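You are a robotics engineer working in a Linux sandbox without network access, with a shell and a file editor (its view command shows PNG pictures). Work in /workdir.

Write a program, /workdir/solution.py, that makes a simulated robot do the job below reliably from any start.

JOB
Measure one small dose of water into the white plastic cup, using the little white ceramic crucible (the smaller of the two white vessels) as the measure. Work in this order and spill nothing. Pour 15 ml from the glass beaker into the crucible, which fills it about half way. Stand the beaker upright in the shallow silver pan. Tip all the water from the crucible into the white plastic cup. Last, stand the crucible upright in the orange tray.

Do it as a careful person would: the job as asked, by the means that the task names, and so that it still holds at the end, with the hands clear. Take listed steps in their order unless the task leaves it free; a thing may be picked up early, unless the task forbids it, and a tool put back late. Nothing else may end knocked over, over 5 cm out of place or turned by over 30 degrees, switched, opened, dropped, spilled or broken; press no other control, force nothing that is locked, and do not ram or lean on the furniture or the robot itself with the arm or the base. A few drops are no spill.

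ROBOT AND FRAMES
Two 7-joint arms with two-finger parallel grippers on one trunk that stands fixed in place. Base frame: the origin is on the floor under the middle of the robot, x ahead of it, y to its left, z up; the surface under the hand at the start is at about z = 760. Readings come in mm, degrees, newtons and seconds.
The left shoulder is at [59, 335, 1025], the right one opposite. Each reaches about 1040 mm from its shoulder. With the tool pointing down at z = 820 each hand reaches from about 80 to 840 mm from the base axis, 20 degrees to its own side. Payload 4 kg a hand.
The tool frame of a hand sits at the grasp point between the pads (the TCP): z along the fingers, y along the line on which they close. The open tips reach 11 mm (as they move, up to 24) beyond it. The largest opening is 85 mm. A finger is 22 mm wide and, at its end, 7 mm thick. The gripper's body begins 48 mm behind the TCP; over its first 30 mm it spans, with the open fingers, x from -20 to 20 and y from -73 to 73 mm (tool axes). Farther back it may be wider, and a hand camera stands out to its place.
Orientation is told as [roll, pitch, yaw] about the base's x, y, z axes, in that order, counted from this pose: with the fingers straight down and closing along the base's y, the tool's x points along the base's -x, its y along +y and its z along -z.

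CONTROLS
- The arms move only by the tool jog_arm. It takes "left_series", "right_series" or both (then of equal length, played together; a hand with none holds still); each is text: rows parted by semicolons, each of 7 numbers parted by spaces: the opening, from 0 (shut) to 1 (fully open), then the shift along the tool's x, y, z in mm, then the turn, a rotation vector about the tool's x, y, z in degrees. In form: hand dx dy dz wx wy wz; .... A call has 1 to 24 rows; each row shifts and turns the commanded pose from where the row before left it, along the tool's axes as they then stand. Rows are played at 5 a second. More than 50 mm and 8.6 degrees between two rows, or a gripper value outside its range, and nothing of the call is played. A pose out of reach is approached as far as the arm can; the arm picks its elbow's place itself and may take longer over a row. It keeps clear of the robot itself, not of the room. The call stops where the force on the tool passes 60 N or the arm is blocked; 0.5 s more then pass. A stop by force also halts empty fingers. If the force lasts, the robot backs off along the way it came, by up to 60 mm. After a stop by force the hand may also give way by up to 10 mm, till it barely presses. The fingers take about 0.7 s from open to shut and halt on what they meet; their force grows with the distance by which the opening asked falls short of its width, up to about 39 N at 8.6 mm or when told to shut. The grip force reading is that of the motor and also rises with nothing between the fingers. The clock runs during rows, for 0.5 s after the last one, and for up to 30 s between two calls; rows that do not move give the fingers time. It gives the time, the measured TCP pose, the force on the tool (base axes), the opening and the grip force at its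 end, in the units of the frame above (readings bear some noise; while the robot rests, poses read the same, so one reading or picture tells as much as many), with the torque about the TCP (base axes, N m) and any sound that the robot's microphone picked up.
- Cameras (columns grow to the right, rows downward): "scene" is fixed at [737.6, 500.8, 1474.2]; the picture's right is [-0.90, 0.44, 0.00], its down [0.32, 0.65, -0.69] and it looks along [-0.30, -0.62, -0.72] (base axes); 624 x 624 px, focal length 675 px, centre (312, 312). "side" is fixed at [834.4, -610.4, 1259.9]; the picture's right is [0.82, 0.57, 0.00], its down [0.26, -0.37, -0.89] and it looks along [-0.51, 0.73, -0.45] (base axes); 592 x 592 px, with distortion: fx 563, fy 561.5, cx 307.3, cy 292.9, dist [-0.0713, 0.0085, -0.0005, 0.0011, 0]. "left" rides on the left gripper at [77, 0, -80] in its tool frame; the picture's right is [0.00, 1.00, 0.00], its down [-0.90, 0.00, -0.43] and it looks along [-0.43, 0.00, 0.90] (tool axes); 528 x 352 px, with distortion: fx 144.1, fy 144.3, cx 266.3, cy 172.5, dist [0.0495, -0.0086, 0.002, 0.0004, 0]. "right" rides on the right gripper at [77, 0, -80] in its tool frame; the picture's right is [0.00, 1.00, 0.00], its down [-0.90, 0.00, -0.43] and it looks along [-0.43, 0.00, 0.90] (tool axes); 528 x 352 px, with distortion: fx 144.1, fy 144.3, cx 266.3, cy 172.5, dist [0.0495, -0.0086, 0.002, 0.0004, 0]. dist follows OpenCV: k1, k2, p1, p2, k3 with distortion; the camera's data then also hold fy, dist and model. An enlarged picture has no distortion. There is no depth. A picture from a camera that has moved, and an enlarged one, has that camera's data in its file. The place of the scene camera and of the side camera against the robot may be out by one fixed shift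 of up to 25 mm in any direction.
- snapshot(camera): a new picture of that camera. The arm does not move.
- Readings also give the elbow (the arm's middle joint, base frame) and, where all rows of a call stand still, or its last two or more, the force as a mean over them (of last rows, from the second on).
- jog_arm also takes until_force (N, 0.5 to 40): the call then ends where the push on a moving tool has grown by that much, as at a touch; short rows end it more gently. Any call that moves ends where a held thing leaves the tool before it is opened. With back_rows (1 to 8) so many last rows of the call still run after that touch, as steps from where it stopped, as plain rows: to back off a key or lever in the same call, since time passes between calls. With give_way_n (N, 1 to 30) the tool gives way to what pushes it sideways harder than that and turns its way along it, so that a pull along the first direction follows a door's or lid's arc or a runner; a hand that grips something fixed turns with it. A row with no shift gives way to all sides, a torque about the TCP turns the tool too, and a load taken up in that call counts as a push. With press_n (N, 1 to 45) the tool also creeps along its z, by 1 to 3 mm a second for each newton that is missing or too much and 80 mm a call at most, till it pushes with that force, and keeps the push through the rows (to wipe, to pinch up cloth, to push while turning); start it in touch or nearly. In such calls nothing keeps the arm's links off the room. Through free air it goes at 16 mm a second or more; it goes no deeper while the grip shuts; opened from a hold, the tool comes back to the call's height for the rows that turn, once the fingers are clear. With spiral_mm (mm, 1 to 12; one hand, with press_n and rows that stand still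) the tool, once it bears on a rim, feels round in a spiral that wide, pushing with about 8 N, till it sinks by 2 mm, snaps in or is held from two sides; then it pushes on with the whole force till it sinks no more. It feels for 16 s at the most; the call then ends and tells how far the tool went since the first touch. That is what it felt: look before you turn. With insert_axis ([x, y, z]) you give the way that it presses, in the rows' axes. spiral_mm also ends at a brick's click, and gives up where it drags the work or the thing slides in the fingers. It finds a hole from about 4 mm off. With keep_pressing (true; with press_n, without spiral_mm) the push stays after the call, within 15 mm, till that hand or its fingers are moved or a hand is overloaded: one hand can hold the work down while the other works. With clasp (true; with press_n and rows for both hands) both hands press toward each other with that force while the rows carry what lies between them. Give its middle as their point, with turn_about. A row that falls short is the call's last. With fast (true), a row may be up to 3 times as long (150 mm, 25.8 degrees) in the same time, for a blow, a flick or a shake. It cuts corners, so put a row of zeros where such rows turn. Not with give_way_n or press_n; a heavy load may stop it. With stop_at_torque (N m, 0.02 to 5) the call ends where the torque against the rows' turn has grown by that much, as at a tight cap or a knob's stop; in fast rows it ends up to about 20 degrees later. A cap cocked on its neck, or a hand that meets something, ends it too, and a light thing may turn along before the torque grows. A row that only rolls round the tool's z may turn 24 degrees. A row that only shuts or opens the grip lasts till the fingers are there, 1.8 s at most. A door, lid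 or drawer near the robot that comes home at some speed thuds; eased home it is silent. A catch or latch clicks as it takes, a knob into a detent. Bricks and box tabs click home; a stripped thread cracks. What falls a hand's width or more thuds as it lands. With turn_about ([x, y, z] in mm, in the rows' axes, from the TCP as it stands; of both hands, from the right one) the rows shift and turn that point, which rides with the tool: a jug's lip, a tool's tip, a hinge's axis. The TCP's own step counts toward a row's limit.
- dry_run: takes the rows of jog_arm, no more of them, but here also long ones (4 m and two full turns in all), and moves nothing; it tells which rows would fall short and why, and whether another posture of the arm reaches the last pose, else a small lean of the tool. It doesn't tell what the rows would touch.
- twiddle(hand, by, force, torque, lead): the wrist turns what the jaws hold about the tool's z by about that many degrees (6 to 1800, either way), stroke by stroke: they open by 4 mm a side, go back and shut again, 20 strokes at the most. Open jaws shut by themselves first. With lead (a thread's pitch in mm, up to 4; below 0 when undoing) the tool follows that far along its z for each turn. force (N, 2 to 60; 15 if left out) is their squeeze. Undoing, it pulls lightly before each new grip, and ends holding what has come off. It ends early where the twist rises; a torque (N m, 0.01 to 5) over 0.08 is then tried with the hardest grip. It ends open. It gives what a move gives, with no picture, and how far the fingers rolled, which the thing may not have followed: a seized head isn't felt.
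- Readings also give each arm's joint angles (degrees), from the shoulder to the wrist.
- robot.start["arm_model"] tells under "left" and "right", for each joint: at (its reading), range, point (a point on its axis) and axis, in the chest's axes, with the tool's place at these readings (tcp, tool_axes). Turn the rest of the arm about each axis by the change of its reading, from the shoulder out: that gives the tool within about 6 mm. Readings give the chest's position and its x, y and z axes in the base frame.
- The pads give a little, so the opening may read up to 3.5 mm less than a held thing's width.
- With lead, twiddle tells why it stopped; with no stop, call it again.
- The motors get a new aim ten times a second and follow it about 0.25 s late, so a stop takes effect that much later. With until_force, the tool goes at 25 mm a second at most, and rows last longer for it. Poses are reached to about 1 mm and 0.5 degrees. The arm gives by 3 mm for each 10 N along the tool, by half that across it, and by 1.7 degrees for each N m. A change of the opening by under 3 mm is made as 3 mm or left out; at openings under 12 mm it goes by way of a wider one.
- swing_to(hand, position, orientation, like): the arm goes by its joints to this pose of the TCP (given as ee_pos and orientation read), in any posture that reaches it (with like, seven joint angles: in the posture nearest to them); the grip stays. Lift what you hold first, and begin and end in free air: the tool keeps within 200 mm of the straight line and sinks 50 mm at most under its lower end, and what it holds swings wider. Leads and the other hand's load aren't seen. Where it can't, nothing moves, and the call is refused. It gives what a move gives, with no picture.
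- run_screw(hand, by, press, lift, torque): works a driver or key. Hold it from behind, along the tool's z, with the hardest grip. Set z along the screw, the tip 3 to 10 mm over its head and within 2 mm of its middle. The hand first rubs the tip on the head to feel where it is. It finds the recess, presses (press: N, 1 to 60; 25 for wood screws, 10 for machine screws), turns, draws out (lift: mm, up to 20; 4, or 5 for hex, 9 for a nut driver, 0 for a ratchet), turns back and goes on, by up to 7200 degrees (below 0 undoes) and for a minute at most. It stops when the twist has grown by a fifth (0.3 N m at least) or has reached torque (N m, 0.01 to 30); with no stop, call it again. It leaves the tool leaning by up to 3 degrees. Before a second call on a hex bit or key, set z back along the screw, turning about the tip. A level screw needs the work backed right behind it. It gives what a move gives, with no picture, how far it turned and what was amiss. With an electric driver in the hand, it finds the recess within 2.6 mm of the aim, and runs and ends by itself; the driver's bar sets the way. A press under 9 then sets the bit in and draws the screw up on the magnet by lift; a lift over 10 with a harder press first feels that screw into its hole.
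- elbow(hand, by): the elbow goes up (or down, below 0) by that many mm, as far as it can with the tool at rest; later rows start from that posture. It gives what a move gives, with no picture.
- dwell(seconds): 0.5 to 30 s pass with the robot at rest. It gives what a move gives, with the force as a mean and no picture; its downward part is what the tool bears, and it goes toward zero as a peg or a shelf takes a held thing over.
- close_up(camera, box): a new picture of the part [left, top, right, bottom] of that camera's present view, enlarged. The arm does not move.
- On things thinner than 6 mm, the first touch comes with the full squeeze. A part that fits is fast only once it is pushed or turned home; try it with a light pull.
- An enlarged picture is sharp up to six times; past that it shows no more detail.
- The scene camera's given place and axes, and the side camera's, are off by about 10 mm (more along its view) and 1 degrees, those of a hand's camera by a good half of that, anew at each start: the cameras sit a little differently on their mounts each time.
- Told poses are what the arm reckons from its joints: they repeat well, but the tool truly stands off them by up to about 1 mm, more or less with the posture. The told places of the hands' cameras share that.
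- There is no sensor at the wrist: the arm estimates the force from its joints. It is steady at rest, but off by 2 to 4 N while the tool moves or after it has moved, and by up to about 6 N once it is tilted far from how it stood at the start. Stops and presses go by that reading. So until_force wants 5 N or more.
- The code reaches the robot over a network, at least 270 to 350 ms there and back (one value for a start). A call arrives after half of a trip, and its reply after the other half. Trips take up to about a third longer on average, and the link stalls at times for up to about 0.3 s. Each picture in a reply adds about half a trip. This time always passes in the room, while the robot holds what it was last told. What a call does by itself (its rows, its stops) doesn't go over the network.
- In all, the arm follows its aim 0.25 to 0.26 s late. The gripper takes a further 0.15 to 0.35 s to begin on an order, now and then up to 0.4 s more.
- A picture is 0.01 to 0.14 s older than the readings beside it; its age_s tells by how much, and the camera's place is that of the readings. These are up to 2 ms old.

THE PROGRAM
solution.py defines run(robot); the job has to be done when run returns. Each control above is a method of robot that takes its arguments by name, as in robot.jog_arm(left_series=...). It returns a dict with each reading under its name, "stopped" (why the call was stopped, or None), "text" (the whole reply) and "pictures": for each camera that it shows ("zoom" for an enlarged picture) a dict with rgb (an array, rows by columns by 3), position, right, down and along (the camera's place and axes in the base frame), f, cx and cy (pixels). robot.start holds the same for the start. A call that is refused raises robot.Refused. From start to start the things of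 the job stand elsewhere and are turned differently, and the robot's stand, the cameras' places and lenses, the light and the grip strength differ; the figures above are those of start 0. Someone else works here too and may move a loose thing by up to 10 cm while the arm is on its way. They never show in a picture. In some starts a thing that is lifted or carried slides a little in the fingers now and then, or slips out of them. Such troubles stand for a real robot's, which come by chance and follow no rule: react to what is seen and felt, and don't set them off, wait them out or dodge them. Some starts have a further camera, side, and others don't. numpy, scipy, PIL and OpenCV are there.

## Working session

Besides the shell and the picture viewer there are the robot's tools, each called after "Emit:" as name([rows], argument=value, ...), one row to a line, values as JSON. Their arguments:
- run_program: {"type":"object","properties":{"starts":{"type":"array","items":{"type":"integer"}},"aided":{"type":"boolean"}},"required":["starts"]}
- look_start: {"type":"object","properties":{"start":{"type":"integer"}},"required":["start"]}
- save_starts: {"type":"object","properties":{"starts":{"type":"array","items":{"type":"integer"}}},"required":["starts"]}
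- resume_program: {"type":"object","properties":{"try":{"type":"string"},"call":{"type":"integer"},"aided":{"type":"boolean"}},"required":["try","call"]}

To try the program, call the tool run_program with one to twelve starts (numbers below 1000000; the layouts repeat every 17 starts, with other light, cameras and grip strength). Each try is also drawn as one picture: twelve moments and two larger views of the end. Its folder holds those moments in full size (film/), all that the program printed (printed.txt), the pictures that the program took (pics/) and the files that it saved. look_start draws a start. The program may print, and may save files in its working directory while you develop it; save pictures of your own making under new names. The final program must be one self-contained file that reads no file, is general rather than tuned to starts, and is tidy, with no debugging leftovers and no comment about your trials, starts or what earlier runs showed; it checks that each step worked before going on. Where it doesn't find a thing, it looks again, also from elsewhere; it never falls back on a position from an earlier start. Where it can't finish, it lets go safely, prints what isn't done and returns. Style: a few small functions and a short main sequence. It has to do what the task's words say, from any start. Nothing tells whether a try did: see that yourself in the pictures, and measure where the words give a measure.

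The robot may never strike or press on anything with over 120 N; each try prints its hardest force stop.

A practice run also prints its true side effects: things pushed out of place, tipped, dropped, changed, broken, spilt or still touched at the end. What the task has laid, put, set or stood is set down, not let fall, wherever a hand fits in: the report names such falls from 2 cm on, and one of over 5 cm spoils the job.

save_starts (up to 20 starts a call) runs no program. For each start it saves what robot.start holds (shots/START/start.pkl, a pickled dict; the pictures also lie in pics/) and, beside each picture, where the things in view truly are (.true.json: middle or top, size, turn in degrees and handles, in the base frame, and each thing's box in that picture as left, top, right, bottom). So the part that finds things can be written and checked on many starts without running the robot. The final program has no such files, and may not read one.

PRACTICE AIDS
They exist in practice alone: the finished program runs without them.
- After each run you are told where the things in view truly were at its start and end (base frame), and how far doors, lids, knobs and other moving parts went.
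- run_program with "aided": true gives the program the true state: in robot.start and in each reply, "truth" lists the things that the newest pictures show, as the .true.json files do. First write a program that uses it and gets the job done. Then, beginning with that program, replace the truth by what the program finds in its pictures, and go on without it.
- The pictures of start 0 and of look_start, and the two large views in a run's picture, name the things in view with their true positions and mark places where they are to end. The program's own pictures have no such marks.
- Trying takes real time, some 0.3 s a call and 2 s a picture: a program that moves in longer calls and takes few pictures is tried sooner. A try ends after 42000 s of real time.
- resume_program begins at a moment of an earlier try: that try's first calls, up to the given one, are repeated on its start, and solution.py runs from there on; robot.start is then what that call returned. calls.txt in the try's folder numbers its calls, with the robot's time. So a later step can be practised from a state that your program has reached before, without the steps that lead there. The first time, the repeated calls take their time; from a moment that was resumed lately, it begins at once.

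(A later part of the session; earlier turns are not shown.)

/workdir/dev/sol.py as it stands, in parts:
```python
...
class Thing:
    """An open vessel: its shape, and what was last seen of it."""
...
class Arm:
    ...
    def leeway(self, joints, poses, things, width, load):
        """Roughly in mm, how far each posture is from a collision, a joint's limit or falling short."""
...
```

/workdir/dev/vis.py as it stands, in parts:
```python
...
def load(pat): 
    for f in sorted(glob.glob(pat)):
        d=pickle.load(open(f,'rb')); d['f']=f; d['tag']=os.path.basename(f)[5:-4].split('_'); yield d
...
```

```bash
cd /workdir; cat dev/tiprig.py dev/tipcfg.py; cat dev/parts/30_vision.py
```

```text
import sys,pickle,re,os,time,importlib; sys.path.insert(0,'/workdir/dev')
import sol; from sol import *
def setup(robot,TRY):
    st=pickle.load(open(f'/workdir/runs/{TRY}/start.pkl','rb')); ev=open(f'/workdir/runs/{TRY}/ev.txt').read()
    class P:
        start=st; Refused=robot.Refused
        def __getattr__(s,n): return getattr(robot,n)
    side={'l':'left','r':'right'}[re.search(r'tip_out sight (.) cup',ev)[1]]
    cup=Thing("cup",31.6,61,0.8); cr=Thing("crucible",20.15,40,1.4,bore=17.95,taper=0.115,hold=9,depths=[12.5]); cr.others=[cup]; cup.others=[cr]
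    cup.xy=np.array(re.findall(r'tip_out sight . cup OK sc \S+ \[(.*?)\]',ev)[1].split(),float)
    arm=Arm(P(),side,[cup,cr]); arm.reading=robot.start; arm.opening=0; arm.heading=0
    arm.mount_error=np.array(re.search(r'calib %s \d+ \[(.*?)\]'%side,ev)[1].split(),float)
    m=re.findall(r'tip_out grip crucible sc \S+ slide \[(.*?)\] tw 0 L(\S+)',ev)[3]; lean=float(m[1])
    arm.grip=Grip(cr,lean,upright_axes(lean)@(np.array(m[0].split(),float)+9*UP))
    return arm,cup,st
def shots(robot,st,c):
    out=[]
    for name in('scene','side'):
        if name in st['pictures']:
            px=View(st['pictures'][name]).pixels(np.r_[c,760]+170*AROUND); n=st['pictures'][name]['rgb'].shape[0]
            out.append(robot.close_up(camera=name,box=np.clip([px.min(0),px.max(0)],0,n).astype(int).ravel().tolist())['pictures']['zoom'])
    return out
def run(robot):
    import tipcfg
    q=open('/workdir/dev/tipqueue.txt').read().split('\n'); open('/workdir/dev/tipqueue.txt','w').write('\n'.join(q[1:]))
    TRY,call=q[0].split(' ',1); t0=time.time()
    arm,cup,st=setup(robot,TRY); home=arm.pose; away=home+np.r_[0,0,60,0,0,0]; away[:2]+=[-120,60]
    f=f'/workdir/runs/{TRY}/before_cup.pkl'
    if call=='before':
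        arm.go(away); robot.dwell(seconds=1); pickle.dump(shots(robot,st,cup.xy),open(f,'wb')); return
    eval('tipcfg.'+call.replace('(','(arm,cup,home[3],',1))
    arm.go(home); left=content(arm.grip.thing,*check_grip(arm)); arm.go(away); robot.dwell(seconds=1)
    pickle.dump(dict(before=pickle.load(open(f,'rb')),after=shots(robot,st,cup.xy),c=cup.xy,call=q[0]),open('tip.pkl','wb'))
    print(q[0],'left %.1f'%left,'real %.0f'%(time.time()-t0))
from sol import *
def lip_pose(grip,cup,heading,tilt,beyond,low):
    v,ahead,(cos,sin)=grip.thing,flat(heading),cos_sin(tilt); reach=v.radius+v.wall/2
    h=cup.height+max(5+v.height*cos-8*sin,10)-low
    return grip.pose(np.r_[cup.xy,TABLE+h]+beyond*ahead-reach*(cos*ahead-sin*UP),heading,tilt)
def base(arm,cup,heading):
    curve=[tilted(arm.grip,cup,heading,t) for t in tilts(arm.grip.thing)[1:]]
    arm.glide(*curve[1:],mm=12,degrees=5); arm.robot.dwell(seconds=3); arm.glide(*curve[::-1],mm=12,degrees=7)
def brisk(arm,cup,heading,step,beyond=5,low=0,end=110,wait=2):
    t0=tilts(arm.grip.thing)[1]; T=np.linspace(t0,end,int(np.ceil((end-t0)/step))+1)
    curve=[lip_pose(arm.grip,cup,heading,t,beyond,low) for t in T]
    arm.go(curve[0],mm=5); ok=arm.play(curve[1:],**(dict(fast=True) if step>8.5 else {})); print('ok',ok,arm.reading['stopped'],np.round(arm.pose-curve[-1],1))
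    arm.robot.dwell(seconds=wait); arm.glide(*curve[::-1],mm=12,degrees=7)
class View:
    """A picture and its camera, with the camera's known mounting error taken out."""

    def __init__(self, picture, error=np.zeros(6)):
        axes = np.stack([picture[key] for key in ("right", "down", "along")], 1)
        self.position = picture["position"] + axes @ error[:3]
        self.axes = axes @ Rotation.from_rotvec(error[3:], degrees=True).as_matrix()
        self.picture = picture

    @property
    def gain(self):
        """The factor by which scores make up for the edges that are lost in glare."""
        return 1 / (1 - 0.4 * np.mean(self.picture["rgb"].min(2) > 250))

    def pixels(self, points):
        lens, local = self.picture, (points - self.position) @ self.axes
        x, y = np.moveaxis(local[..., :2] / np.maximum(local[..., 2:], 1), -1, 0)
        k1, k2, p1, p2 = lens.get("dist", np.zeros(4))[:4]
        square = np.minimum(x * x + y * y, 4)
        scale = 1 + k1 * square + k2 * square ** 2
        x, y = (x * scale + 2 * p1 * x * y + p2 * (square + 2 * x * x),
                y * scale + 2 * p2 * x * y + p1 * (square + 2 * y * y))
        return np.stack([lens["cx"] + lens["f"] * x, lens["cy"] + lens.get("fy", lens["f"]) * y], -1)

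    def colours(self, points, blur=0.6):
        """The logarithm of red, green and blue at a grid of points; NaN outside the picture."""
        image = cv2.GaussianBlur(np.log(self.picture["rgb"].astype("f4") + 20), (0, 0), blur)
        return cv2.remap(image, self.pixels(points).astype("f4"), None, cv2.INTER_LINEAR, borderValue=[np.nan] * 3)

    def onto(self, points, z):
        """Where the rays through the points meet the height z."""
        rays = points - self.position
        return self.position + rays * (z - self.position[2]) / rays[..., 2:]


def grid(low, high, cell, z):
    x, y = np.meshgrid(np.arange(low[0], high[0], cell), np.arange(low[1], high[1], cell))
    return np.stack([x, y, np.full_like(x, z)], -1, dtype=float)


def disc(size):
    return cv2.getStructuringElement(cv2.MORPH_ELLIPSE, (size, size))


def bench_edge(view):
    """The y at which the bench on the left begins: the step down into its black border."""
    points = grid((330, 330), (470, 436), 2, 900)
    grey = np.median(view.colours(points).mean(2), 1)
    return points[np.argmax(np.nan_to_num(grey[:-4] - 4 * grey[4:], nan=-np.inf)) + 2, 0, 1]


def edge_ways(view, points):
    """For a grid of points, the direction of the edge there as a doubled angle; long where it is sharp."""
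    grey = view.colours(points).mean(2)
    slope = np.nan_to_num(cv2.Sobel(grey, -1, 1, 0) + 1j * cv2.Sobel(grey, -1, 0, 1)) / 8
    ways = slope ** 2 / (cv2.GaussianBlur(abs(slope) ** 2, (0, 0), 3) + FAINT ** 2)
    return ways / np.maximum(abs(ways), 1.5)


def rim_scores(view, thing, points, sizes=(1,), spout_at=None):
    """For each size and each point of a flat grid, how well sharp edges follow the thing's rim round it."""
    cell, ways = np.linalg.norm(points[0, 1] - points[0, 0]), edge_ways(view, points)
    reach = int((max(sizes) * thing.radius + thing.spout + thing.wall) / cell) + 8
    y, x = np.mgrid[-reach:reach + 1, -reach:reach + 1] * cell
    angles = np.arctan2(-y, -x)
    for size in sizes:
        aside = np.hypot(x, y) - size * thing.outline(np.degrees(angles), spout_at)
        ring = np.exp(-((abs(aside) - thing.wall / 2) / cell) ** 2)
        beyond = np.exp(-(((aside - thing.wall / 2) / cell - 4) / 1.5) ** 2)
        kernel = ring / ring.sum() - 0.6 * beyond / beyond.sum()    # a ring with another round it is no rim
        yield fftconvolve(ways, kernel * np.exp(-2j * angles), "same").real


def orange(colours):
    red, green, blue = np.moveaxis(np.nan_to_num(colours), -1, 0)
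    return (red - blue > 0.8) & (red - green > 0.25) & (green - blue > 0.15)


def presence(view, thing, points, cell):
    """For each point of a flat grid, how much it looks like the middle of the thing's top."""
    if thing.name == "tray":
        return cv2.GaussianBlur(orange(view.colours(points)).astype(float), (0, 0), 30 / cell)
    return next(rim_scores(view, thing, points))


def spot_rim(view, thing, centre, reach, slack, axes, spout_at):
    """The middle of the likeliest rim parallel to the plane of the axes, and its score."""
    cell, slack = thing.radius / 70, slack / np.linalg.norm(centre - view.position)
    half = np.full(2, thing.radius * (1.15 + slack) + reach)
    local, sizes = grid(-half, half, cell, 0), np.linspace(1 - slack, 1 + slack, int(slack * 140) + 2)
    scores = np.array([*rim_scores(view, thing, centre + local @ axes.T, sizes, spout_at)])
    scores *= view.gain * (np.linalg.norm(local, axis=2) < reach)
    likely = 1 - 0.35 * abs(sizes - 1) / slack      # the edge of a shadow may look like a smaller rim
    best = np.unravel_index((scores * likely[:, None, None]).argmax(), scores.shape)
    return view.position + (centre + axes @ local[best[1:]] - view.position) / sizes[best[0]], scores[best]


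def trace_rim(view, centre, spokes, radii, wall):
    """Points along the middle of a rim that lies close to these radii, and how clear each is."""
    step = 0.125
    radii = radii[:, None] + np.arange(-20, 21) * step
    colours = view.colours(centre + radii[..., None] * spokes[:, None], blur=1.0)
    edges = np.nan_to_num(np.linalg.norm(np.gradient(colours, axis=1), axis=2))
    edges /= edges.max(1, keepdims=True) + 0.01
    both = sum(np.roll(edges, side * round(wall / 2 / step), axis=1) for side in (-1, 1))[:, 14:-14]
    found = np.average(radii[:, 14:-14], 1, (both - both.min(1, keepdims=True)) ** 2 + 1e-9)
    return centre + found[:, None] * spokes, np.ptp(both, axis=1)


def fit_rim(view, thing, centre, reach, slack, axes=np.eye(3), spout_at=None):
    """The middle of the thing's rim near the centre, and a score up to 1.

    The rim may lie aside by the reach, and nearer or farther by the slack.
    """
    def misses(middle):
        rays = points - view.position
        met = view.position + rays * ((middle - view.position) @ axes[:, 2] / (rays @ axes[:, 2]))[:, None]
        return (np.linalg.norm(met - middle, axis=1) - radii) * clear

    radii = thing.outline(ANGLES, spout_at)
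    centre, score = spot_rim(view, thing, centre, reach, slack, axes, spout_at)
    for _ in range(2):
        points, clear = trace_rim(view, centre, AROUND @ axes.T, radii, thing.wall)
        centre = least_squares(misses, centre, loss="cauchy", f_scale=0.15).x
    return centre, score


def fit_tray(view, tray):
    """The middle of the tray's rim, its heading, and a score up to 1 for its size."""
    points = grid(tray.xy - 130, tray.xy + 130, 1, tray.top[2])
    rim, floor = (orange(view.colours(points - depth * UP)).astype("u1") for depth in (0, tray.height - 2))
    covered = cv2.morphologyEx(rim & floor, cv2.MORPH_CLOSE, disc(25)) > 0      # across the shaded wall
    if not covered.any():
        return tray.top, tray.heading, 0.0
    patches = cv2.connectedComponents(covered.astype("u1"))[1]
    footprint = points[patches == np.bincount(patches[covered]).argmax()]
    middle, sides, angle = cv2.minAreaRect(footprint[:, :2].astype("f4"))
    misfit = np.abs(np.sort(sides) - 2 * np.sort(tray.half) - 2 * tray.radius).max()
    return np.r_[middle, tray.top[2]], angle + 90 * (sides[1] > sides[0]), 1 - misfit / 15


def spout_scores(view, thing, rim, axes=np.eye(3)):
    """For each of the ANGLES, how well the rim slants there as on the two flanks of a spout."""
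    angles, radii = np.mgrid[0:360:0.5, thing.radius - 4:thing.radius + 8:0.3]
    slant = edge_ways(view, rim + radii[..., None] * flat(angles) @ axes.T).imag
    outline = thing.outline(angles, 0)
    flanks = -np.gradient(outline, axis=0) * np.exp(-((radii - outline) / thing.wall) ** 2)
    return np.array([np.sum(slant * np.roll(flanks, int(2 * at), 0)) for at in ANGLES]) / abs(flanks).sum()


def water_signs(vessel, view, rim, axes, depth):
    """For each of the ANGLES, how much the water's edge seems to lie where it would at this depth and tilt.

    Water is bluer than the wall beside it, and in the shade of the crucible also brighter.
    """
    spokes, axis = AROUND @ np.swapaxes(axes, -1, -2), axes[..., None, :, 2]
    spokes -= axis * spokes[..., 2:] / axis[..., 2:]
    inside, outside = (rim - depth * axis + (vessel.bore - vessel.taper * depth + side) * spokes
                       for side in (-0.4, 0.4))
    step = view.colours(inside, blur=1.0) - view.colours(outside, blur=1.0)
    signs = step[..., 2] - step[..., 0]
    if vessel.name == "crucible":
        hidden = np.linalg.norm(view.onto(outside, rim[2]) - rim, axis=2) > vessel.bore
        signs += np.where(hidden, np.nan, 0.2 * np.maximum(step[..., 2], 0))
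    return view.gain * np.clip(signs, -0.15, 0.15)


def water_depth(vessel, view, rim, axes=np.eye(3)):
    """How far below the rim the water crosses the vessel's axis, and how clear its edge is."""
    depths = vessel.height * np.arange(0.1, 0.8, 0.002)
    signs = water_signs(vessel, view, rim, axes, depths[:, None, None])
    scores = np.nansum(signs, 1) / (np.isfinite(signs).sum(1) + 10)
    return depths[scores.argmax()], scores.max()
```

```bash
cd /workdir; ls runs/025_start162 | head -30; ls runs/025_start162/film; cat runs/025_start162/printed.txt | tail -30; cat runs/025_start162/log.txt 2>/dev/null | tail -80
```

```text
__pycache__
calls.txt
desk_after_scene.pkl
desk_after_side.pkl
desk_before_scene.pkl
desk_before_side.pkl
ev.txt
film
film.png
log.txt
p007_surve_scene_.pkl
p008_surve_side_.pkl
p011_surve_left_.pkl
p012_surve_left_tray.pkl
p013_surve_left_pan.pkl
p014_surve_left_cup.pkl
p015_surve_left_crucible.pkl
p018_surve_left_.pkl
p019_surve_left_pan.pkl
p020_surve_left_cup.pkl
p023_surve_left_.pkl
p024_surve_left_tray.pkl
p025_surve_left_pan.pkl
p026_surve_left_cup.pkl
p027_surve_left_crucible.pkl
p034_surve_right_.pkl
p035_surve_right_tray.pkl
p036_surve_right_beaker.pkl
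p037_surve_right_pan.pkl
p038_surve_right_crucible.pkl
00_0s.png
01_21s.png
02_49s.png
03_75s.png
04_104s.png
05_140s.png
06_167s.png
07_211s.png
08_270s.png
09_347s.png
10_429s.png
11_506s.png
Looking again: the spout points another way
14.9 ml are in the crucible
Taking it afresh: the crucible has slid too far
calls 234 clock 506 real 2907
127 245.3 stand jog_arm right [693.6, -54.3, 875.9] [-0.1, 19.9, -85.0] [-1.7, 70.4, -64.9, 43.5, 41.3, 78.0, 60.2] 68.2 [-0.1, -0.9, -4.2] None 
129 247.3 stand/touch_down jog_arm right [693.5, -53.7, 876.0] [-0.1, 19.9, -84.5] [-1.5, 70.5, -64.9, 43.0, 41.3, 78.4, 60.9] 68.2 [0.2, -1.7, -4.6] None 
130 248.7 stand/touch_down jog_arm right [693.3, -54.2, 855.4] [-0.1, 19.9, -84.5] [-2.0, 71.7, -64.2, 44.8, 41.6, 76.0, 60.8] 68.2 [0.0, -0.8, -3.8] None 
131 253.8 stand/touch_down jog_arm right [693.3, -53.8, 835.3] [0.3, 19.7, -84.9] [-2.5, 72.6, -63.3, 47.2, 42.1, 72.9, 59.9] 68.2 [-0.5, 0.0, -0.9] None 
132 256.3 stand jog_arm right [692.9, -54.1, 835.4] [0.3, 19.7, -84.9] [-2.6, 72.6, -63.2, 47.2, 42.1, 72.9, 59.9] 85.0 [-0.2, -2.0, -2.8] None 
133 259.0 stand jog_arm right [695.2, -79.3, 903.7] [0.3, 19.7, -84.9] [-3.7, 67.7, -64.1, 43.3, 39.1, 80.2, 62.2] 85.0 [-0.9, 0.0, -1.6] None 
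134 260.3 stand jog_arm right [695.1, -79.3, 909.8] [0.3, 19.7, -84.8] [-3.5, 67.3, -64.2, 42.6, 38.9, 81.0, 62.4] 85.0 [-1.7, -0.2, -2.5] None 
136 262.7 stand jog_arm right [695.1, -147.4, 910.2] [0.0, 20.2, -84.5] [-11.4, 67.0, -66.3, 46.4, 38.9, 81.9, 66.7] 85.0 [-1.2, -0.5, -1.7] None 
138 264.7  swing_to right [695.0, -147.2, 910.2] [0.0, 20.2, -84.5] [-12.0, 69.1, -72.7, 46.3, 45.0, 83.7, 64.4] 85.0 [-0.2, 0.1, -2.2] None 
139 266.5  swing_to right [695.3, -147.8, 909.8] [-0.1, 20.2, -84.5] [-12.7, 73.4, -84.8, 46.2, 56.7, 88.1, 60.8] 85.0 [-0.2, 0.0, -1.9] None 
140 270.0  jog_arm right [389.8, -148.1, 909.7] [0.2, 18.5, -89.7] [-37.1, 56.3, -93.7, 117.6, 53.9, 59.8, 13.7] 85.0 [-0.8, -1.3, -2.2] None 
141 272.8  jog_arm right [399.8, -150.4, 909.9] [-0.3, 5.2, -134.8] [-23.4, 40.2, -77.0, 113.1, 46.7, 59.6, -28.6] 85.0 [-0.4, -1.0, -1.5] None 
142 275.5  jog_arm right [365.3, -220.3, 910.6] [-0.1, 0.4, -175.8] [-31.8, 29.5, -70.9, 118.9, 34.6, 55.5, -53.4] 85.0 [-1.1, -1.0, -0.9] None 
143 278.4  jog_arm right [330.2, -419.1, 1000.4] [0.0, 0.1, -179.9] [-89.0, 30.5, -100.3, 114.0, 31.2, 74.4, -22.0] 85.0 [-0.4, -0.3, -1.2] None 
144 283.6  swing_to right [330.0, -419.7, 1000.7] [0.0, 0.3, -179.9] [-31.5, 0.2, -12.8, 115.3, 0.0, 64.2, 18.8] 85.0 [0.0, 0.0, -0.9] None 
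145 310.5  jog_arm left [364.9, 219.9, 909.4] [-0.3, 2.3, 157.6] [-13.7, 16.0, -40.5, 121.1, 15.1, 45.3, -13.7] 85.0 [-0.3, 2.0, -0.9] None 
146 312.6  jog_arm left [400.2, 150.4, 910.9] [0.5, 5.2, 135.1] [-9.0, 23.9, -46.4, 113.2, 21.7, 46.7, -3.8] 85.0 [-0.9, 2.0, -1.4] None 
147 320.7 take jog_arm left [400.0, 150.6, 910.9] [0.4, 5.2, 135.2] [-9.0, 23.8, -46.4, 113.3, 21.7, 46.6, -3.8] 57.3 [-0.7, 1.9, -1.5] None 
148 324.8 take jog_arm left [389.3, 39.9, 909.2] [-0.1, 29.1, 63.0] [-20.7, 53.1, -75.1, 103.7, 29.3, 51.6, 58.4] 57.3 [1.7, 2.5, 0.0] None 
149 327.2 take jog_arm left [489.8, -70.4, 909.4] [0.5, 34.8, 45.1] [2.8, 69.8, -73.0, 59.1, 29.6, 80.3, 81.1] 57.3 [2.8, 1.2, 1.0] None 
151 329.4 take jog_arm left [492.5, -69.1, 853.0] [0.0, 35.2, 44.9] [1.7, 74.5, -72.0, 62.0, 32.5, 75.2, 82.6] 57.3 [1.2, 1.5, 1.2] None 
153 331.3 take jog_arm left [490.2, -70.1, 848.3] [-0.5, 34.8, 45.1] [1.3, 74.3, -71.7, 63.8, 32.9, 73.3, 81.8] 57.3 [1.4, 2.1, 0.8] None 
154 335.5 take jog_arm left [462.1, -97.9, 790.5] [0.1, 35.1, 45.0] [4.2, 78.3, -68.8, 67.4, 34.6, 65.8, 80.5] 57.3 [2.9, 1.3, 1.9] None 
156 338.4 take jog_arm left [462.2, -98.1, 791.0] [0.1, 35.1, 44.9] [4.1, 78.3, -68.8, 67.4, 34.6, 65.8, 80.5] 40.2 [3.8, 1.4, 1.3] None 
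157 339.7 take jog_arm left [460.7, -99.0, 790.6] [0.0, 35.1, 44.9] [4.2, 78.2, -68.8, 67.6, 34.6, 65.6, 80.3] 40.2 [4.5, 1.1, 0.8] None 
159 342.4 take jog_arm left [462.2, -99.3, 805.2] [0.0, 35.1, 45.5] [4.1, 76.9, -69.1, 67.6, 33.8, 66.3, 79.6] 40.2 [2.8, 0.8, -1.4] None 
161 346.9 tip_out jog_arm left [462.2, -99.3, 909.1] [0.0, 35.1, 45.5] [4.4, 69.2, -73.8, 63.3, 30.1, 75.6, 76.5] 38.2 [2.9, 0.0, -0.7] None 
162 350.9 tip_out jog_arm left [527.7, 103.9, 908.9] [0.0, 35.0, 95.3] [-32.1, 53.7, -68.9, 99.5, 26.7, 40.1, 48.8] 37.8 [1.8, 1.1, -2.6] None 
163 354.9 tip_out jog_arm left [592.8, 308.2, 910.2] [-0.3, 35.1, 145.4] [-46.3, 37.3, -51.2, 111.5, 19.4, 15.9, 25.7] 37.8 [1.1, -0.4, -2.5] None 
166 361.1 tip_out jog_arm left [695.0, 272.6, 905.7] [0.2, 19.5, 75.4] [-19.2, 67.2, -61.3, 41.5, 34.5, 89.4, 88.4] 37.8 [-0.4, -0.2, -1.6] None 
168 364.2 tip_out jog_arm left [695.6, 274.1, 855.4] [-0.1, 19.0, 75.4] [-20.7, 70.1, -61.0, 46.6, 36.7, 83.2, 87.7] 37.8 [1.3, 2.6, -1.2] None 
170 366.7 tip_out jog_arm left [695.5, 274.9, 855.9] [-0.1, 12.5, 75.7] [-18.6, 67.4, -58.1, 49.7, 39.7, 81.3, 84.0] 37.8 [1.6, -0.2, -0.6] None 
173 369.5 tip_out jog_arm left [698.1, 272.1, 856.9] [-0.1, 12.4, 75.6] [-18.0, 67.5, -58.0, 48.8, 39.6, 81.7, 84.0] 37.8 [1.4, 0.3, -0.9] None 
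174 373.3 tip_out jog_arm left [697.2, 267.1, 852.5] [0.2, -31.4, 75.3] [5.7, 62.3, -37.0, 57.8, 63.2, 84.4, 59.4] 37.8 [-2.3, 0.2, -1.0] None 
175 377.2 tip_out jog_arm left [692.9, 250.7, 858.3] [-1.2, -74.9, 76.5] [27.8, 78.3, -16.5, 47.4, 81.0, 103.2, 48.9] 37.8 [-1.2, 1.0, 0.2] None 
176 381.1 tip_out dwell right [330.0, -419.5, 1000.4] [0.0, 0.3, -179.9] [-31.4, 0.3, -12.7, 115.3, 0.0, 64.2, 18.8] 85.0 [-0.4, 0.7, -0.9] None 
177 385.9 tip_out jog_arm left [697.9, 272.7, 856.3] [0.3, 12.7, 75.6] [-17.8, 67.9, -58.0, 47.9, 39.5, 82.5, 84.6] 37.8 [0.8, 0.3, -0.9] None 
179 388.7 tip_out jog_arm left [689.7, 261.8, 905.3] [-0.2, 19.1, 75.3] [-19.3, 66.1, -61.0, 44.9, 34.1, 87.1, 86.6] 37.8 [1.1, 2.0, -0.9] None 
180 391.1 stand jog_arm left [690.4, 261.9, 904.0] [0.3, 35.2, 75.6] [-22.5, 73.4, -66.1, 36.1, 26.2, 92.9, 93.5] 37.8 [1.3, 1.3, -1.8] None 
181 395.9 stand jog_arm left [697.0, 150.6, 904.8] [0.1, 35.3, 150.4] [-6.5, 40.1, -27.5, 93.1, 20.9, 16.9, 1.5] 37.8 [-1.0, 1.2, -1.7] None 
182 400.7 stand jog_arm left [705.3, 38.8, 904.0] [-0.1, 35.3, -134.5] [49.0, 61.4, 31.3, 45.6, 8.0, 70.3, -82.1] 38.2 [-1.9, 0.3, -1.0] None 
185 403.6 put_down jog_arm left [705.3, 38.9, 904.1] [-0.1, 35.3, -134.6] [49.0, 61.4, 31.3, 45.7, 8.0, 70.3, -82.1] 38.2 [-1.9, 0.3, -0.9] None 
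186 404.9 put_down/touch_down jog_arm left [706.8, 39.9, 904.0] [-0.1, 35.3, -134.5] [48.8, 61.4, 31.3, 45.5, 8.0, 70.3, -82.0] 38.2 [-2.4, 0.0, -1.6] None 
187 407.1 put_down/touch_down jog_arm left [704.6, 38.9, 825.4] [0.1, 34.9, -134.9] [49.6, 66.0, 30.9, 51.0, 7.5, 61.4, -85.7] 38.2 [-2.0, -0.3, 1.8] None 
188 410.8 put_down/touch_down jog_arm left [705.1, 38.2, 784.8] [0.1, 34.8, -134.7] [49.5, 69.4, 30.7, 51.1, 7.0, 58.6, -87.5] 38.2 [-3.3, -0.3, -0.3] stopped in row 14 (left hand): the force on the tool changed by as much as was asked; the commanded pose now lies on the row's line, as far along as the tool got 
189 413.2 put_down jog_arm left [705.2, 38.8, 784.8] [0.1, 34.8, -134.7] [49.5, 69.4, 30.7, 51.1, 7.1, 58.6, -87.5] 57.3 [-3.1, -0.1, -0.6] None 
190 416.0 put_down jog_arm left [675.0, 8.3, 846.3] [0.1, 34.8, -134.7] [53.4, 64.3, 31.2, 50.8, 7.5, 65.3, -87.8] 57.3 [-0.9, 0.9, -2.5] None 
191 417.6 put_down jog_arm left [675.0, 8.5, 910.2] [0.1, 34.8, -134.7] [52.7, 60.2, 31.3, 46.9, 8.0, 72.0, -84.6] 57.3 [-2.2, -0.7, -1.5] None 
193 422.9  swing_to left [675.0, 8.5, 910.0] [0.1, 34.8, -134.7] [49.7, 59.3, 21.9, 46.5, 16.6, 72.9, -88.5] 57.3 [-2.3, 1.4, 0.5] None 
194 424.4  swing_to left [675.0, 8.8, 909.9] [0.1, 34.8, -134.7] [45.8, 58.6, 10.3, 46.3, 27.0, 74.4, -92.9] 57.3 [-1.3, 0.2, -1.3] None 
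195 425.9  swing_to left [675.1, 9.0, 909.7] [0.1, 34.8, -134.7] [42.1, 58.6, -0.2, 46.1, 36.1, 76.5, -96.6] 57.3 [-1.1, -0.2, -0.8] None 
196 427.6  swing_to left [675.2, 9.0, 910.0] [0.1, 34.8, -134.6] [37.4, 59.6, -14.5, 45.5, 48.2, 80.4, -100.8] 57.3 [-1.8, 0.8, -0.5] None 
197 429.2 take jog_arm left [675.0, 8.6, 910.1] [0.1, 34.8, -134.7] [37.4, 59.6, -14.4, 45.5, 48.1, 80.3, -100.7] 57.3 [-1.8, 0.8, -0.5] None 
198 432.4 take jog_arm left [390.1, 44.8, 910.9] [0.2, 37.0, -152.4] [52.1, 30.0, -19.3, 110.1, 55.1, 61.7, -133.4] 57.3 [0.5, 1.3, -1.1] None 
199 436.4 take jog_arm left [670.1, 80.6, 909.0] [0.3, 44.8, 135.4] [-8.9, 41.9, -32.3, 99.6, 143.7, -6.3, -109.3] 57.3 [0.7, 1.6, -3.4] None 
201 438.6 take jog_arm left [673.7, 82.0, 843.2] [-0.1, 45.2, 135.0] [-13.4, 52.7, -40.1, 101.2, 144.8, 4.6, -102.2] 57.3 [1.5, 2.6, -1.1] None 
203 440.4 take jog_arm left [675.1, 80.4, 841.0] [-0.1, 45.2, 135.1] [-13.0, 53.1, -39.9, 100.9, 144.7, 4.7, -102.0] 57.3 [1.5, 3.0, -1.4] None 
204 444.7 take jog_arm left [710.6, 45.0, 790.3] [0.4, 44.7, 135.4] [-6.3, 60.9, -36.3, 91.6, 142.5, 4.7, -99.7] 57.3 [0.2, 1.3, -1.3] None 
206 447.4 take jog_arm left [710.6, 45.0, 790.8] [0.3, 44.7, 135.3] [-6.3, 60.8, -36.3, 91.6, 142.5, 4.7, -99.7] 37.8 [-0.1, 1.6, -1.0] None 
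207 448.6 take jog_arm left [710.4, 44.8, 790.7] [-0.1, 45.1, 135.6] [-6.8, 61.3, -37.5, 92.2, 142.8, 6.5, -99.6] 37.8 [0.4, 2.0, -1.1] None 
209 451.4 take jog_arm left [710.8, 46.2, 804.8] [-0.1, 45.2, 135.1] [-6.4, 59.1, -36.2, 92.1, 141.5, 4.2, -99.4] 37.8 [1.3, 0.6, -3.7] None 
211 455.5  swing_to left [710.8, 45.8, 804.4] [0.0, 45.1, 135.1] [-10.9, 63.0, -45.5, 91.8, 111.6, 10.3, -64.0] 37.8 [1.2, 2.3, -1.6] None 
212 457.1  swing_to left [711.0, 45.9, 804.6] [0.0, 45.2, 135.1] [-14.4, 67.0, -53.6, 91.6, 107.4, 16.7, -54.7] 37.8 [1.7, 1.4, -2.0] None 
213 460.8 stand jog_arm left [710.3, 45.9, 910.0] [0.0, 45.0, 156.0] [0.7, 45.9, -37.7, 94.1, 96.4, 21.6, -81.0] 37.8 [0.3, 0.5, -3.4] None 
214 464.5 stand jog_arm left [711.6, 45.9, 908.6] [0.0, 44.8, -155.1] [24.5, 54.3, -31.3, 71.1, 78.5, 66.1, -106.2] 37.8 [-1.6, -0.1, 0.0] None 
215 466.9 stand jog_arm left [700.2, 38.7, 909.2] [-0.2, 44.9, -134.8] [33.1, 63.0, -27.5, 48.7, 69.8, 84.7, -108.8] 37.8 [-0.8, 0.4, -0.4] None 
218 471.1 stand jog_arm left [789.5, 129.6, 908.1] [0.1, 44.6, -134.5] [23.3, 65.6, -27.5, 42.2, 71.4, 78.3, -98.0] 37.8 [-1.6, -0.7, -1.8] None 
219 473.4 stand jog_arm left [790.1, 127.8, 829.2] [0.1, 44.5, -135.0] [23.2, 70.9, -26.5, 45.5, 74.0, 73.2, -104.6] 37.8 [-1.2, -0.3, 0.5] None 
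221 475.2 stand/touch_down jog_arm left [790.3, 128.9, 829.1] [0.1, 44.5, -135.0] [23.1, 70.8, -26.4, 45.7, 74.0, 73.1, -104.7] 37.8 [-1.4, 0.1, 0.6] None 
222 476.7 stand/touch_down jog_arm left [789.8, 129.0, 807.5] [0.1, 45.1, -134.5] [23.7, 72.7, -25.2, 45.6, 74.5, 72.2, -106.8] 37.8 [-2.4, 0.0, -0.4] None 
223 480.5 stand/touch_down jog_arm left [789.9, 128.6, 794.5] [0.1, 45.0, -134.5] [23.9, 73.8, -24.6, 45.3, 74.5, 71.4, -107.4] 37.8 [-2.2, 1.1, 2.8] stopped in row 15 (left hand): the force on the tool changed by as much as was asked; the commanded pose now lies on the row's line, as far along as the tool got 
224 482.8 stand jog_arm left [789.9, 129.7, 794.6] [0.1, 45.0, -134.5] [23.8, 73.7, -24.6, 45.5, 74.5, 71.3, -107.5] 58.1 [-0.3, 0.3, 0.5] None 
225 485.6 stand jog_arm left [752.7, 91.9, 848.0] [-0.2, 44.8, -134.8] [27.4, 67.9, -25.2, 48.8, 71.7, 76.3, -108.1] 58.1 [-1.5, 1.7, -2.5] None 
226 487.3 stand jog_arm left [752.9, 92.1, 910.5] [-0.1, 44.7, -134.8] [27.1, 63.9, -27.3, 46.0, 70.7, 80.7, -102.7] 58.1 [-3.4, 0.5, -1.4] None 
228 489.7 stand jog_arm left [700.3, 38.1, 908.9] [-0.2, 44.8, -134.8] [33.4, 62.9, -26.7, 48.6, 69.0, 84.3, -108.5] 58.1 [-2.8, 1.8, -0.5] None 
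230 494.7  jog_arm left [390.2, 95.2, 909.5] [0.2, 9.0, 143.8] [-13.6, 37.9, -73.6, 113.6, 49.3, 55.2, -46.7] 58.1 [0.8, 1.4, 0.2] None 
231 496.4  jog_arm left [399.7, 150.9, 910.6] [0.2, 5.1, 135.0] [-23.5, 40.9, -78.0, 113.0, 47.5, 60.6, -29.7] 58.1 [0.2, 0.5, -0.9] None 
232 498.1  jog_arm left [365.2, 219.9, 910.2] [-0.2, 4.7, 139.5] [-39.2, 37.5, -85.0, 122.4, 46.2, 58.0, -29.4] 58.1 [0.4, 0.7, -0.4] None 
233 500.9  jog_arm left [330.2, 419.8, 1000.3] [0.1, -0.2, 179.9] [-87.4, 33.8, -102.1, 113.8, 33.8, 76.9, -25.7] 58.1 [-0.5, 0.4, -1.4] None 
234 506.3  swing_to left [329.8, 419.9, 1000.5] [0.2, -0.3, 179.9] [-29.3, 0.7, -10.6, 114.9, 0.0, 64.8, 18.8] 58.1 [0.0, 0.9, -3.5] None 
```

```bash
cd /workdir; cat runs/025_start162/ev.txt | cut -c1-220 | grep -n -i "pan\|beaker" | tail -40; cat dev/harness.py; tail -20 dev/results.txt
```

```text
2:12 27 survey sight l beaker no sc -1.00 [ 480. -234.] err [-7.   6.9]  
3:13 27 survey sight l pan OK sc 0.57 [684.4 -48.1] err [-7.6  4.9] dz -10.2 
7:18 37 survey sight l beaker no sc -1.00 [ 480. -234.] err [-7.   6.9]  
8:19 37 survey sight l pan OK sc 0.28 [666.3 -38.7] err [-25.7  14.3] dz -2.4 
12:24 44 survey sight l beaker no sc -1.00 [ 480. -234.] err [-7.   6.9]  
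13:25 44 survey sight l pan no sc 0.22 [666.3 -38.7] err [-25.7  14.3]  
18:36 66 survey sight r beaker OK sc 0.38 [ 484.8 -232.1] err [-2.1  8.8] dz -3.7 head 36/-176 depth None
19:37 66 survey sight r pan OK sc 0.52 [682.4 -55.3] err [-9.6 -2.3] dz -11.4 
23:42 75 survey sight r beaker no sc 0.16 [ 484.8 -232.1] err [-2.1  8.8]  
24:43 75 survey sight r pan OK sc 0.40 [679.6 -59.3] err [-12.4  -6.3] dz -3.9 
28:49 83 survey sight r beaker OK sc 0.43 [ 483.5 -241.1] err [-3.5 -0.2] dz -1.1 head -180/-176 depth None
29:50 83 survey sight r pan no sc 0.21 [679.6 -59.3] err [-12.4  -6.3]  
33:59 108 survey/find sight r beaker OK sc 0.49 [ 483.4 -237.9] err [-3.6  3. ] dz -2.5 head 99/-176 depth None
37:69 140 take sight r beaker OK sc 0.48 [ 487.8 -241.7] err [ 0.8 -0.9] dz -4.0 head -174/-176 depth None
39:70 140 find sight r beaker OK sc 0.48 [ 487.9 -241.5] err [ 0.9 -0.6] dz -4.4 head -174/-176 depth None
41:76 156 take sight r beaker OK sc 0.51 [ 487.5 -239.3] err [0.5 1.5] dz -4.2 head -174/-176 depth None
42:78 158 take sight r beaker OK sc 0.51 [ 487.4 -239.1] err [0.4 1.7] dz -4.2 head -174/-176 depth None
43:81 164 take sight r beaker OK sc 0.41 [ 485.5 -240.2] err [-1.5  0.6] dz -6.0 head -174/-176 depth None
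44:84 168 take grip beaker sc 0.40 slide [-0.7  0.  -6.7] tw -3 L19.9 w 69.8 err [-1.4 -0.8 -6.8] tilt 0/0 lvl 45.4
45:86 171 take grip beaker sc 0.42 slide [-0.9  0.  -6.7] tw -3 L19.9 w 69.8 err [-1.5 -0.5 -6.4] tilt 0/0 lvl 45.4
48:93 185 measure_out grip beaker sc 0.43 slide [-2.1  0.  -9.1] tw -6 L19.9 w 69.0 err [-2.9 -0.2 -6.3] tilt 0/0 lvl 45.6
49:95 189 measure_out grip beaker sc 0.43 slide [-1.7  0.  -9.3] tw -9 L19.9 w 69.0 err [-2.3 -0.6 -7.1] tilt 25/25 
52:99 195 measure_out grip beaker sc 0.45 slide [-1.9  0.  -9.3] tw -9 L19.9 w 69.0 err [-3.3 -0.2 -6.7] tilt 25/26 
53:101 198 measure_out grip beaker sc 0.43 slide [-2.1  0.  -9.6] tw -9 L19.9 w 69.0 err [-2.5 -0.3 -7.6] tilt 40/41 
58:109 211 measure_out grip beaker sc 0.41 slide [-2.   0.  -9.4] tw -6 L19.9 w 68.6 err [-3.4 -0.5 -6.9] tilt 26/26 
59:111 215 measure_out grip beaker sc 0.38 slide [-1.5  0.  -9.4] tw -6 L19.9 w 68.6 err [-1.9 -1.1 -7.3] tilt 43/43 
65:124 240 stand sight r pan OK sc 0.63 [693.6 -56. ] err [ 1.6 -3. ] dz -6.6 
66:125 240 stand grip beaker sc 0.42 slide [-2.4  0.  -9.1] tw -12 L19.9 w 68.2 err [-3.1 -0.5 -6.7] tilt 0/0 lvl 50.7
67:128 245 stand grip beaker sc 0.41 slide [-1.9  0.  -9.5] tw -12 L19.9 w 68.2 err [-3.1 -0.2 -6.4] tilt 0/0 lvl 50.7
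69:135 260 stand/find sight r beaker OK sc 0.47 [694.  -54.2] err [ 1.2 -0.3] dz -4.2 head 42/82 depth None
70:137 263 stand/find sight r pan OK sc 0.32 [696.6 -56.2] err [ 4.6 -3.2] dz -0.3 
import sys,pickle,time,os,shutil,importlib.util,traceback; sys.path.insert(0,'/workdir/dev')
import numpy as np
shutil.copy('/workdir/dev/sol.py','sol_used.py')
spec=importlib.util.spec_from_file_location('sol','sol_used.py'); sol=importlib.util.module_from_spec(spec); sys.modules['sol']=sol; spec.loader.exec_module(sol)
NM={'beaker':'lab beaker','crucible':'crucible','cup':'plastic cup','pan':'weighing pan','tray':'small sample tray'}
np.set_printoptions(suppress=True,precision=1,linewidth=250)
START=int(os.getcwd().split('start')[-1].split('_')[0])
class S: stack=[]; R=None; ctx={}; last={}
def log(*a): print(S.R.n,'%.0f'%S.R.last['clock'],'/'.join(S.stack),*a,file=S.R.ev,flush=True)
class Proxy:
    def __init__(s,robot):
        s.r=robot; s.start=dict(robot.start,pictures={k:v for k,v in robot.start['pictures'].items() if k!='side' or START%2==0 or START<100}); s.Refused=robot.Refused; s.n=0; s.truth={}; s.last=robot.start; s.log=open('log.txt','w'); s.ev=open('ev.txt','w'); s.see(robot.start)
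        pickle.dump(robot.start,open('start.pkl','wb'))
    def see(s,r):
        t=r.get('truth') or []
        if isinstance(t,dict): t=t.get('things',[])
        for x in t: s.truth[x['name']]=x
    def __getattr__(s,name):
        def call(**kw):
            try: r=getattr(s.r,name)(**kw)
            except s.Refused as e: log('REFUSED',name,e); raise
            s.n+=1; s.see(r)
            if r.get('pictures'):
                pickle.dump(dict(pic=list(r['pictures'].values())[0],state={k:v for k,v in s.last.items() if k!='pictures'},truth=dict(s.truth),kw=kw,ctx=dict(S.ctx)),open('p%03d_%s_%s_%s.pkl'%(s.n,'-'.join(x[:5] for x in S.stack),kw['camera'],S.ctx.get('name','')),'wb'))
            else:
                s.last=r; h=kw.get('hand') or ('left' if 'left_series' in kw else 'right')
                if h+'_ee_pos' in r: print(s.n,'%.1f'%r['clock'],'/'.join(S.stack),name,h,r[h+'_ee_pos'],r[h+'_orientation'],r[h+'_joint angles'],r[h+'_gripper_width'],r[h+'_wrist_force'],r['stopped'],r.get('sound',''),file=s.log,flush=True)
                if r['stopped'] and 'touch_down' not in S.stack: log('STOPPED',r['stopped'])
            return r
        return call
def hook(name,before=None,after=None,push=True):
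    f=getattr(sol,name)
    def g(*a,**k):
        if push: S.stack.append(name)
        try:
            if before: before(*a,**k)
            r=f(*a,**k)
            if after: after(r,*a,**k)
            return r
        except sol.Trouble as e:
            if not getattr(e,'told',0): e.told=1; log('RAISE',type(e).__name__,e)
            raise
        finally:
            if push: S.stack.pop()
    setattr(sol,name,g)
def true_xy(t):
    x=S.R.truth.get(NM.get(t.name))
    return None if not x else np.array(x['centre'][:2])-(2*sol.flat(x['yaw']+180)[:2] if t.spout else 0)
def thingd(t): return dict(t.__dict__,depths=list(t.depths))
def b_sight(arm,t,reach,*a,**k): S.ctx=dict(name=t.name,thing=thingd(t),err=arm.mount_error,reach=reach); S.last.clear()
def a_sight(r,arm,t,*a,**k):
    q=true_xy(t); x=S.R.truth.get(NM[t.name])
    log('sight',arm.side[0],t.name,'OK' if r else 'no','sc %.2f'%S.last.get('sc',-1),t.xy,'' if q is None else 'err %s'%(t.xy-q),'dz %.1f'%(r[1][2]-t.top[2]) if r else '',
        ('head %.0f/%.0f depth %s'%(t.heading,sol.wrap(x['yaw']+180) if x else 999,S.last.get('wd')) if r and t.spout else '')); S.ctx={}
def a_fit(r,*a,**k): S.last.setdefault('sc',r[-1]); S.last['c']=r[0]
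def a_wd(r,*a,**k): S.last['wd']='%.1f(%.0f)'%(r[0],r[1]*1000)
def b_grip(arm): g=arm.grip; S.ctx=dict(name=g.thing.name,thing=thingd(g.thing),err=arm.mount_error,grip=(g.lean,g.rim)); S.last.clear(); S.arm=arm
WD=sol.water_depth
def a_grip(r,arm):
    g=arm.grip; x=S.R.truth.get(NM[g.thing.name]); ax=r[2]; e=''
    if x: e='err %s tilt %s/%.0f'%(ax.T@(r[1]-(np.array(x['centre'])+ax[:,2]*(g.thing.height/2+.3)-(2*ax[:,0] if g.thing.spout else 0))),x.get('tilt'),np.degrees(np.arccos(min(1,ax[2,2]))))
    log('grip',g.thing.name,'sc %.2f'%S.last['sc'],'slide',sol.upright_axes(g.lean).T@(g.rim-g.thing.hold*g.up),'tw %d L%.1f'%(g.twist,g.lean),'w',arm.read('gripper_width'),e,'lvl %.1f'%WD(g.thing,*r)[0] if g.thing.spout and ax[2,2]>.99 else ''); S.ctx={}
def a_course(c,arm,steps):
    if len(steps)>1 or c.grip or c.leeway<5: log('plan',arm.side,'cost %.2f lee %.0f lean %s'%(c.cost,c.leeway,c.grip and c.grip.lean),*['(%d h%d)'%(l,p[-1][3]) for l,p,g in c.legs])
def install():
    for n in('survey','find','take','measure_out','tip_out','stand','put_down'): hook(n)
    hook('sight',b_sight,a_sight,False); hook('check_grip',b_grip,a_grip,False)
    hook('fit_rim',None,a_fit,False); hook('fit_tray',None,a_fit,False); hook('water_depth',None,a_wd,False)
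    hook('guess',None,lambda r,v,t,o: (true_xy(t) is None or np.linalg.norm(t.xy-true_xy(t))>25 or 'find' in S.stack) and log('guess',t.name,t.xy,true_xy(t)),False)
    hook('calibrate',None,lambda r,arm,s: log('calib',arm.side,len(s),arm.mount_error,*[(t.xy-true_xy(t)) for t in arm.things if true_xy(t) is not None]),False)
    hook('best_course',None,a_course,False)
    hook('content',None,lambda r,*a: log('CONTENT %.1f'%r,S.last['wd']),False)
    hook('burst',lambda arm,c,h,b: log('BURST',b-arm.grip.thing.brim,'brim %.1f'%arm.grip.thing.brim,np.unique(arm.grip.thing.depths)))
    hook('touch_down',None,lambda r,arm,*a: log('touch %.1f'%r,arm.reading['stopped']))
def desk(tag,c):
    for name in('scene','side'):
        if name in S.R.r.start['pictures']:
            px=sol.View(S.R.r.start['pictures'][name]).pixels(np.r_[c,760]+150*sol.AROUND); n=S.R.r.start['pictures'][name]['rgb'].shape[0]
            box=np.clip([px.min(0),px.max(0)],0,n).astype(int).ravel().tolist()
            pickle.dump(dict(pic=S.R.r.close_up(camera=name,box=box)['pictures']['zoom'],c=c),open('desk_%s_%s.pkl'%(tag,name),'wb'))
class Done(BaseException): pass
def rig():
    import rigcfg,glob,re
    P=rigcfg.variant(START); print('VARIANT',P)
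    def survey(arms):
        for t in arms[0].things:
            x=S.R.truth[NM[t.name]]; t.xy=true_xy(t); t.heading=sol.wrap(x['yaw']+180)+(P.get('twist',0) if t.spout else 0)
        ev=open(sorted(f for f in glob.glob('/workdir/runs/*_start%d/ev.txt'%START) if 'calib right' in open(f).read())[-1]).read()
        for arm in arms:
            arm.mount_error=np.array(re.search(r'calib %s \d+ \[(.*?)\]'%arm.side,ev)[1].split(),float)
            arm.go(np.r_[350, arm.position[1:], (sol.TOUR[-1]*arm.mirror)[3:]]); sol.park(arm)
    sol.survey=survey; sight=sol.sight; take=sol.take
    def sight2(arm,t,*a):
        h=t.heading; r=sight(arm,t,*a); t.heading=h if t.spout else t.heading; return r
    def take2(arm,v,path,grip): take(arm,v,path,grip); grip.lean+=P.get('pivot',0)*bool(v.spout)
    sol.sight,sol.take=sight2,take2; rigcfg.patch(sol,P,log)
def run(robot):
    if os.path.exists('/workdir/dev/RIG'): rig()
    install(); S.R=Proxy(robot); t0=time.time()
    def b_handle(arm,v,steps):
        if v.spout and steps[0].target.name=='crucible': S.c=steps[0].target.xy; desk('before',S.c)
    def a_handle(r,arm,v,steps):
        if v.spout:
            desk('after',S.c)
            if os.path.exists('/workdir/dev/RIG'): raise Done
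    hook('handle',b_handle,a_handle,False)
    try: sol.run(S.R)
    except Done: pass
    except Exception: traceback.print_exc(file=sys.stdout); raise
    print('calls',S.R.n,'clock %.0f'%S.R.last['clock'],'real %.0f'%(time.time()-t0))
013_start21 src='012_start21',n=90,b=[] => vols [] depth 44.3 44.07 plane -20.88
014_start21 src='012_start21',n=90,b=[(10.5,0)] => vols [12.] depth 49.4 47.92 plane -24.39
015_start21 src='012_start21',n=90,b=[(7.5,4)] => vols [8.] depth 46.7 46.40 plane -22.80
016_start21 src='012_start21',n=90,b=[(10.5,0)],fwd=1,lat=2 => vols [12.1] depth 48.1 47.60 plane -23.71
017_start21 src='012_start21',n=90,b=[(7.5,4)],fwd=1,lat=2 => vols [3.7] depth 47.7 46.74 plane -23.16
018_start21 src='012_start21',n=90,b=[(6,0)],pic=3 => vols [6.] depth 46.4 46.12 plane -22.56
```

View /workdir/runs/025_start162/film.png

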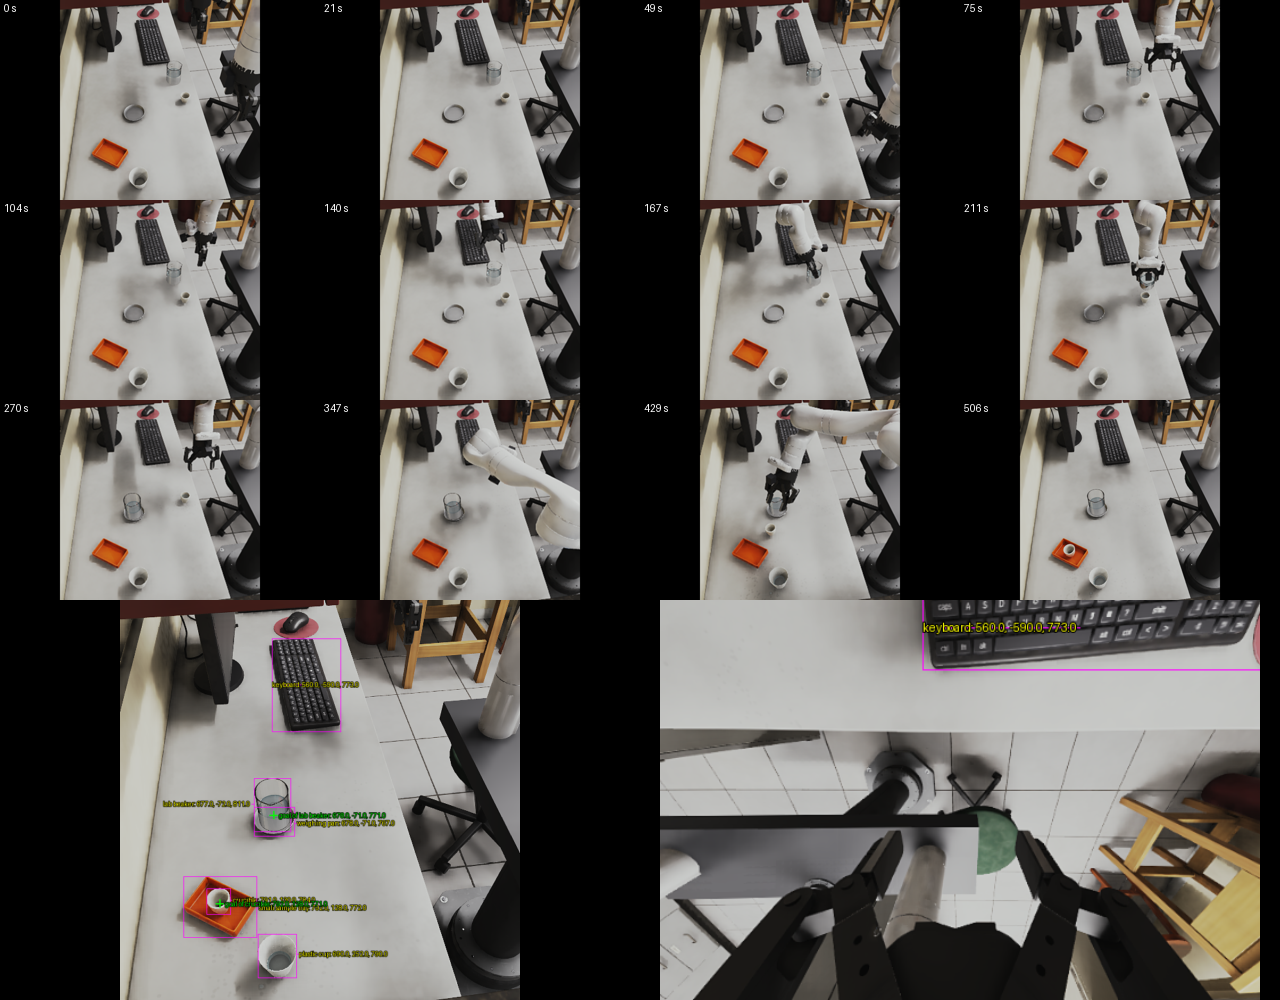

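```bash
cd /workdir/dev; cat > c162.py <<'E'
import pickle,sys; from sol import *
st=pickle.load(open('../runs/025_start162/start.pkl','rb'))
class R: start=st
tray = Thing("tray", 3, 24, 2, floor=4, half=(53.5, 33.5),xy=np.array([790.,129]))
beaker = Thing("beaker", 34.5, 95, 1.7, spout=3.7, bore=33, hold=27, depths=[40],xy=np.array([694.,-54]),foot=4)
pan = Thing("pan", 44.3, 15, 0.7, floor=4,xy=np.array([692.,-53]))
cr = Thing("crucible", 20.15, 40, 1.4, bore=17.95, taper=0.115, hold=9, depths=[11],xy=np.array([705.,38]))
cr.others=[tray,beaker,pan]
arm=Arm(R,'left',[tray,beaker,pan,cr])
for p,j in (([704.6,38.9,825.4,45,35,0],[49.6,66.0,30.9,51.0,7.5,61.4,-85.7]),([705.1,38.2,784.8,45,35,0],[49.5,69.4,30.7,51.1,7.0,58.6,-87.5]),([675,8.3,846.3,45,35,0],[53.4,64.3,31.2,50.8,7.5,65.3,-87.8]),([690,23,815,45,35,0],[51.4,66.8,31.,51,7.2,62,-87.6])):
    print(p,arm.leeway(np.array([j]),np.array([p],float),cr.others,57,None))
E
python3 c162.py; cd ..; python3 - <<'E'
import pickle,cv2,numpy as np,glob
ims=[]
for n in (13,37,124,137):
    f=glob.glob('/workdir/runs/025_start162/p%03d*'%n)[0]; ims.append(cv2.resize(pickle.load(open(f,'rb'))['pic']['rgb'],(400,330)))
cv2.imwrite('/tmp/a.png',np.hstack(ims)[...,::-1])
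E
```

```text
[704.6, 38.9, 825.4, 45, 35, 0] [-9.09328002]
[705.1, 38.2, 784.8, 45, 35, 0] [-19.47974363]
[675, 8.3, 846.3, 45, 35, 0] [-10.38567926]
[690, 23, 815, 45, 35, 0] [-16.11641592]Traceback (most recent call last):
  File "<stdin>", line 4, in <module>
ModuleNotFoundError: No module named 'sol'
```

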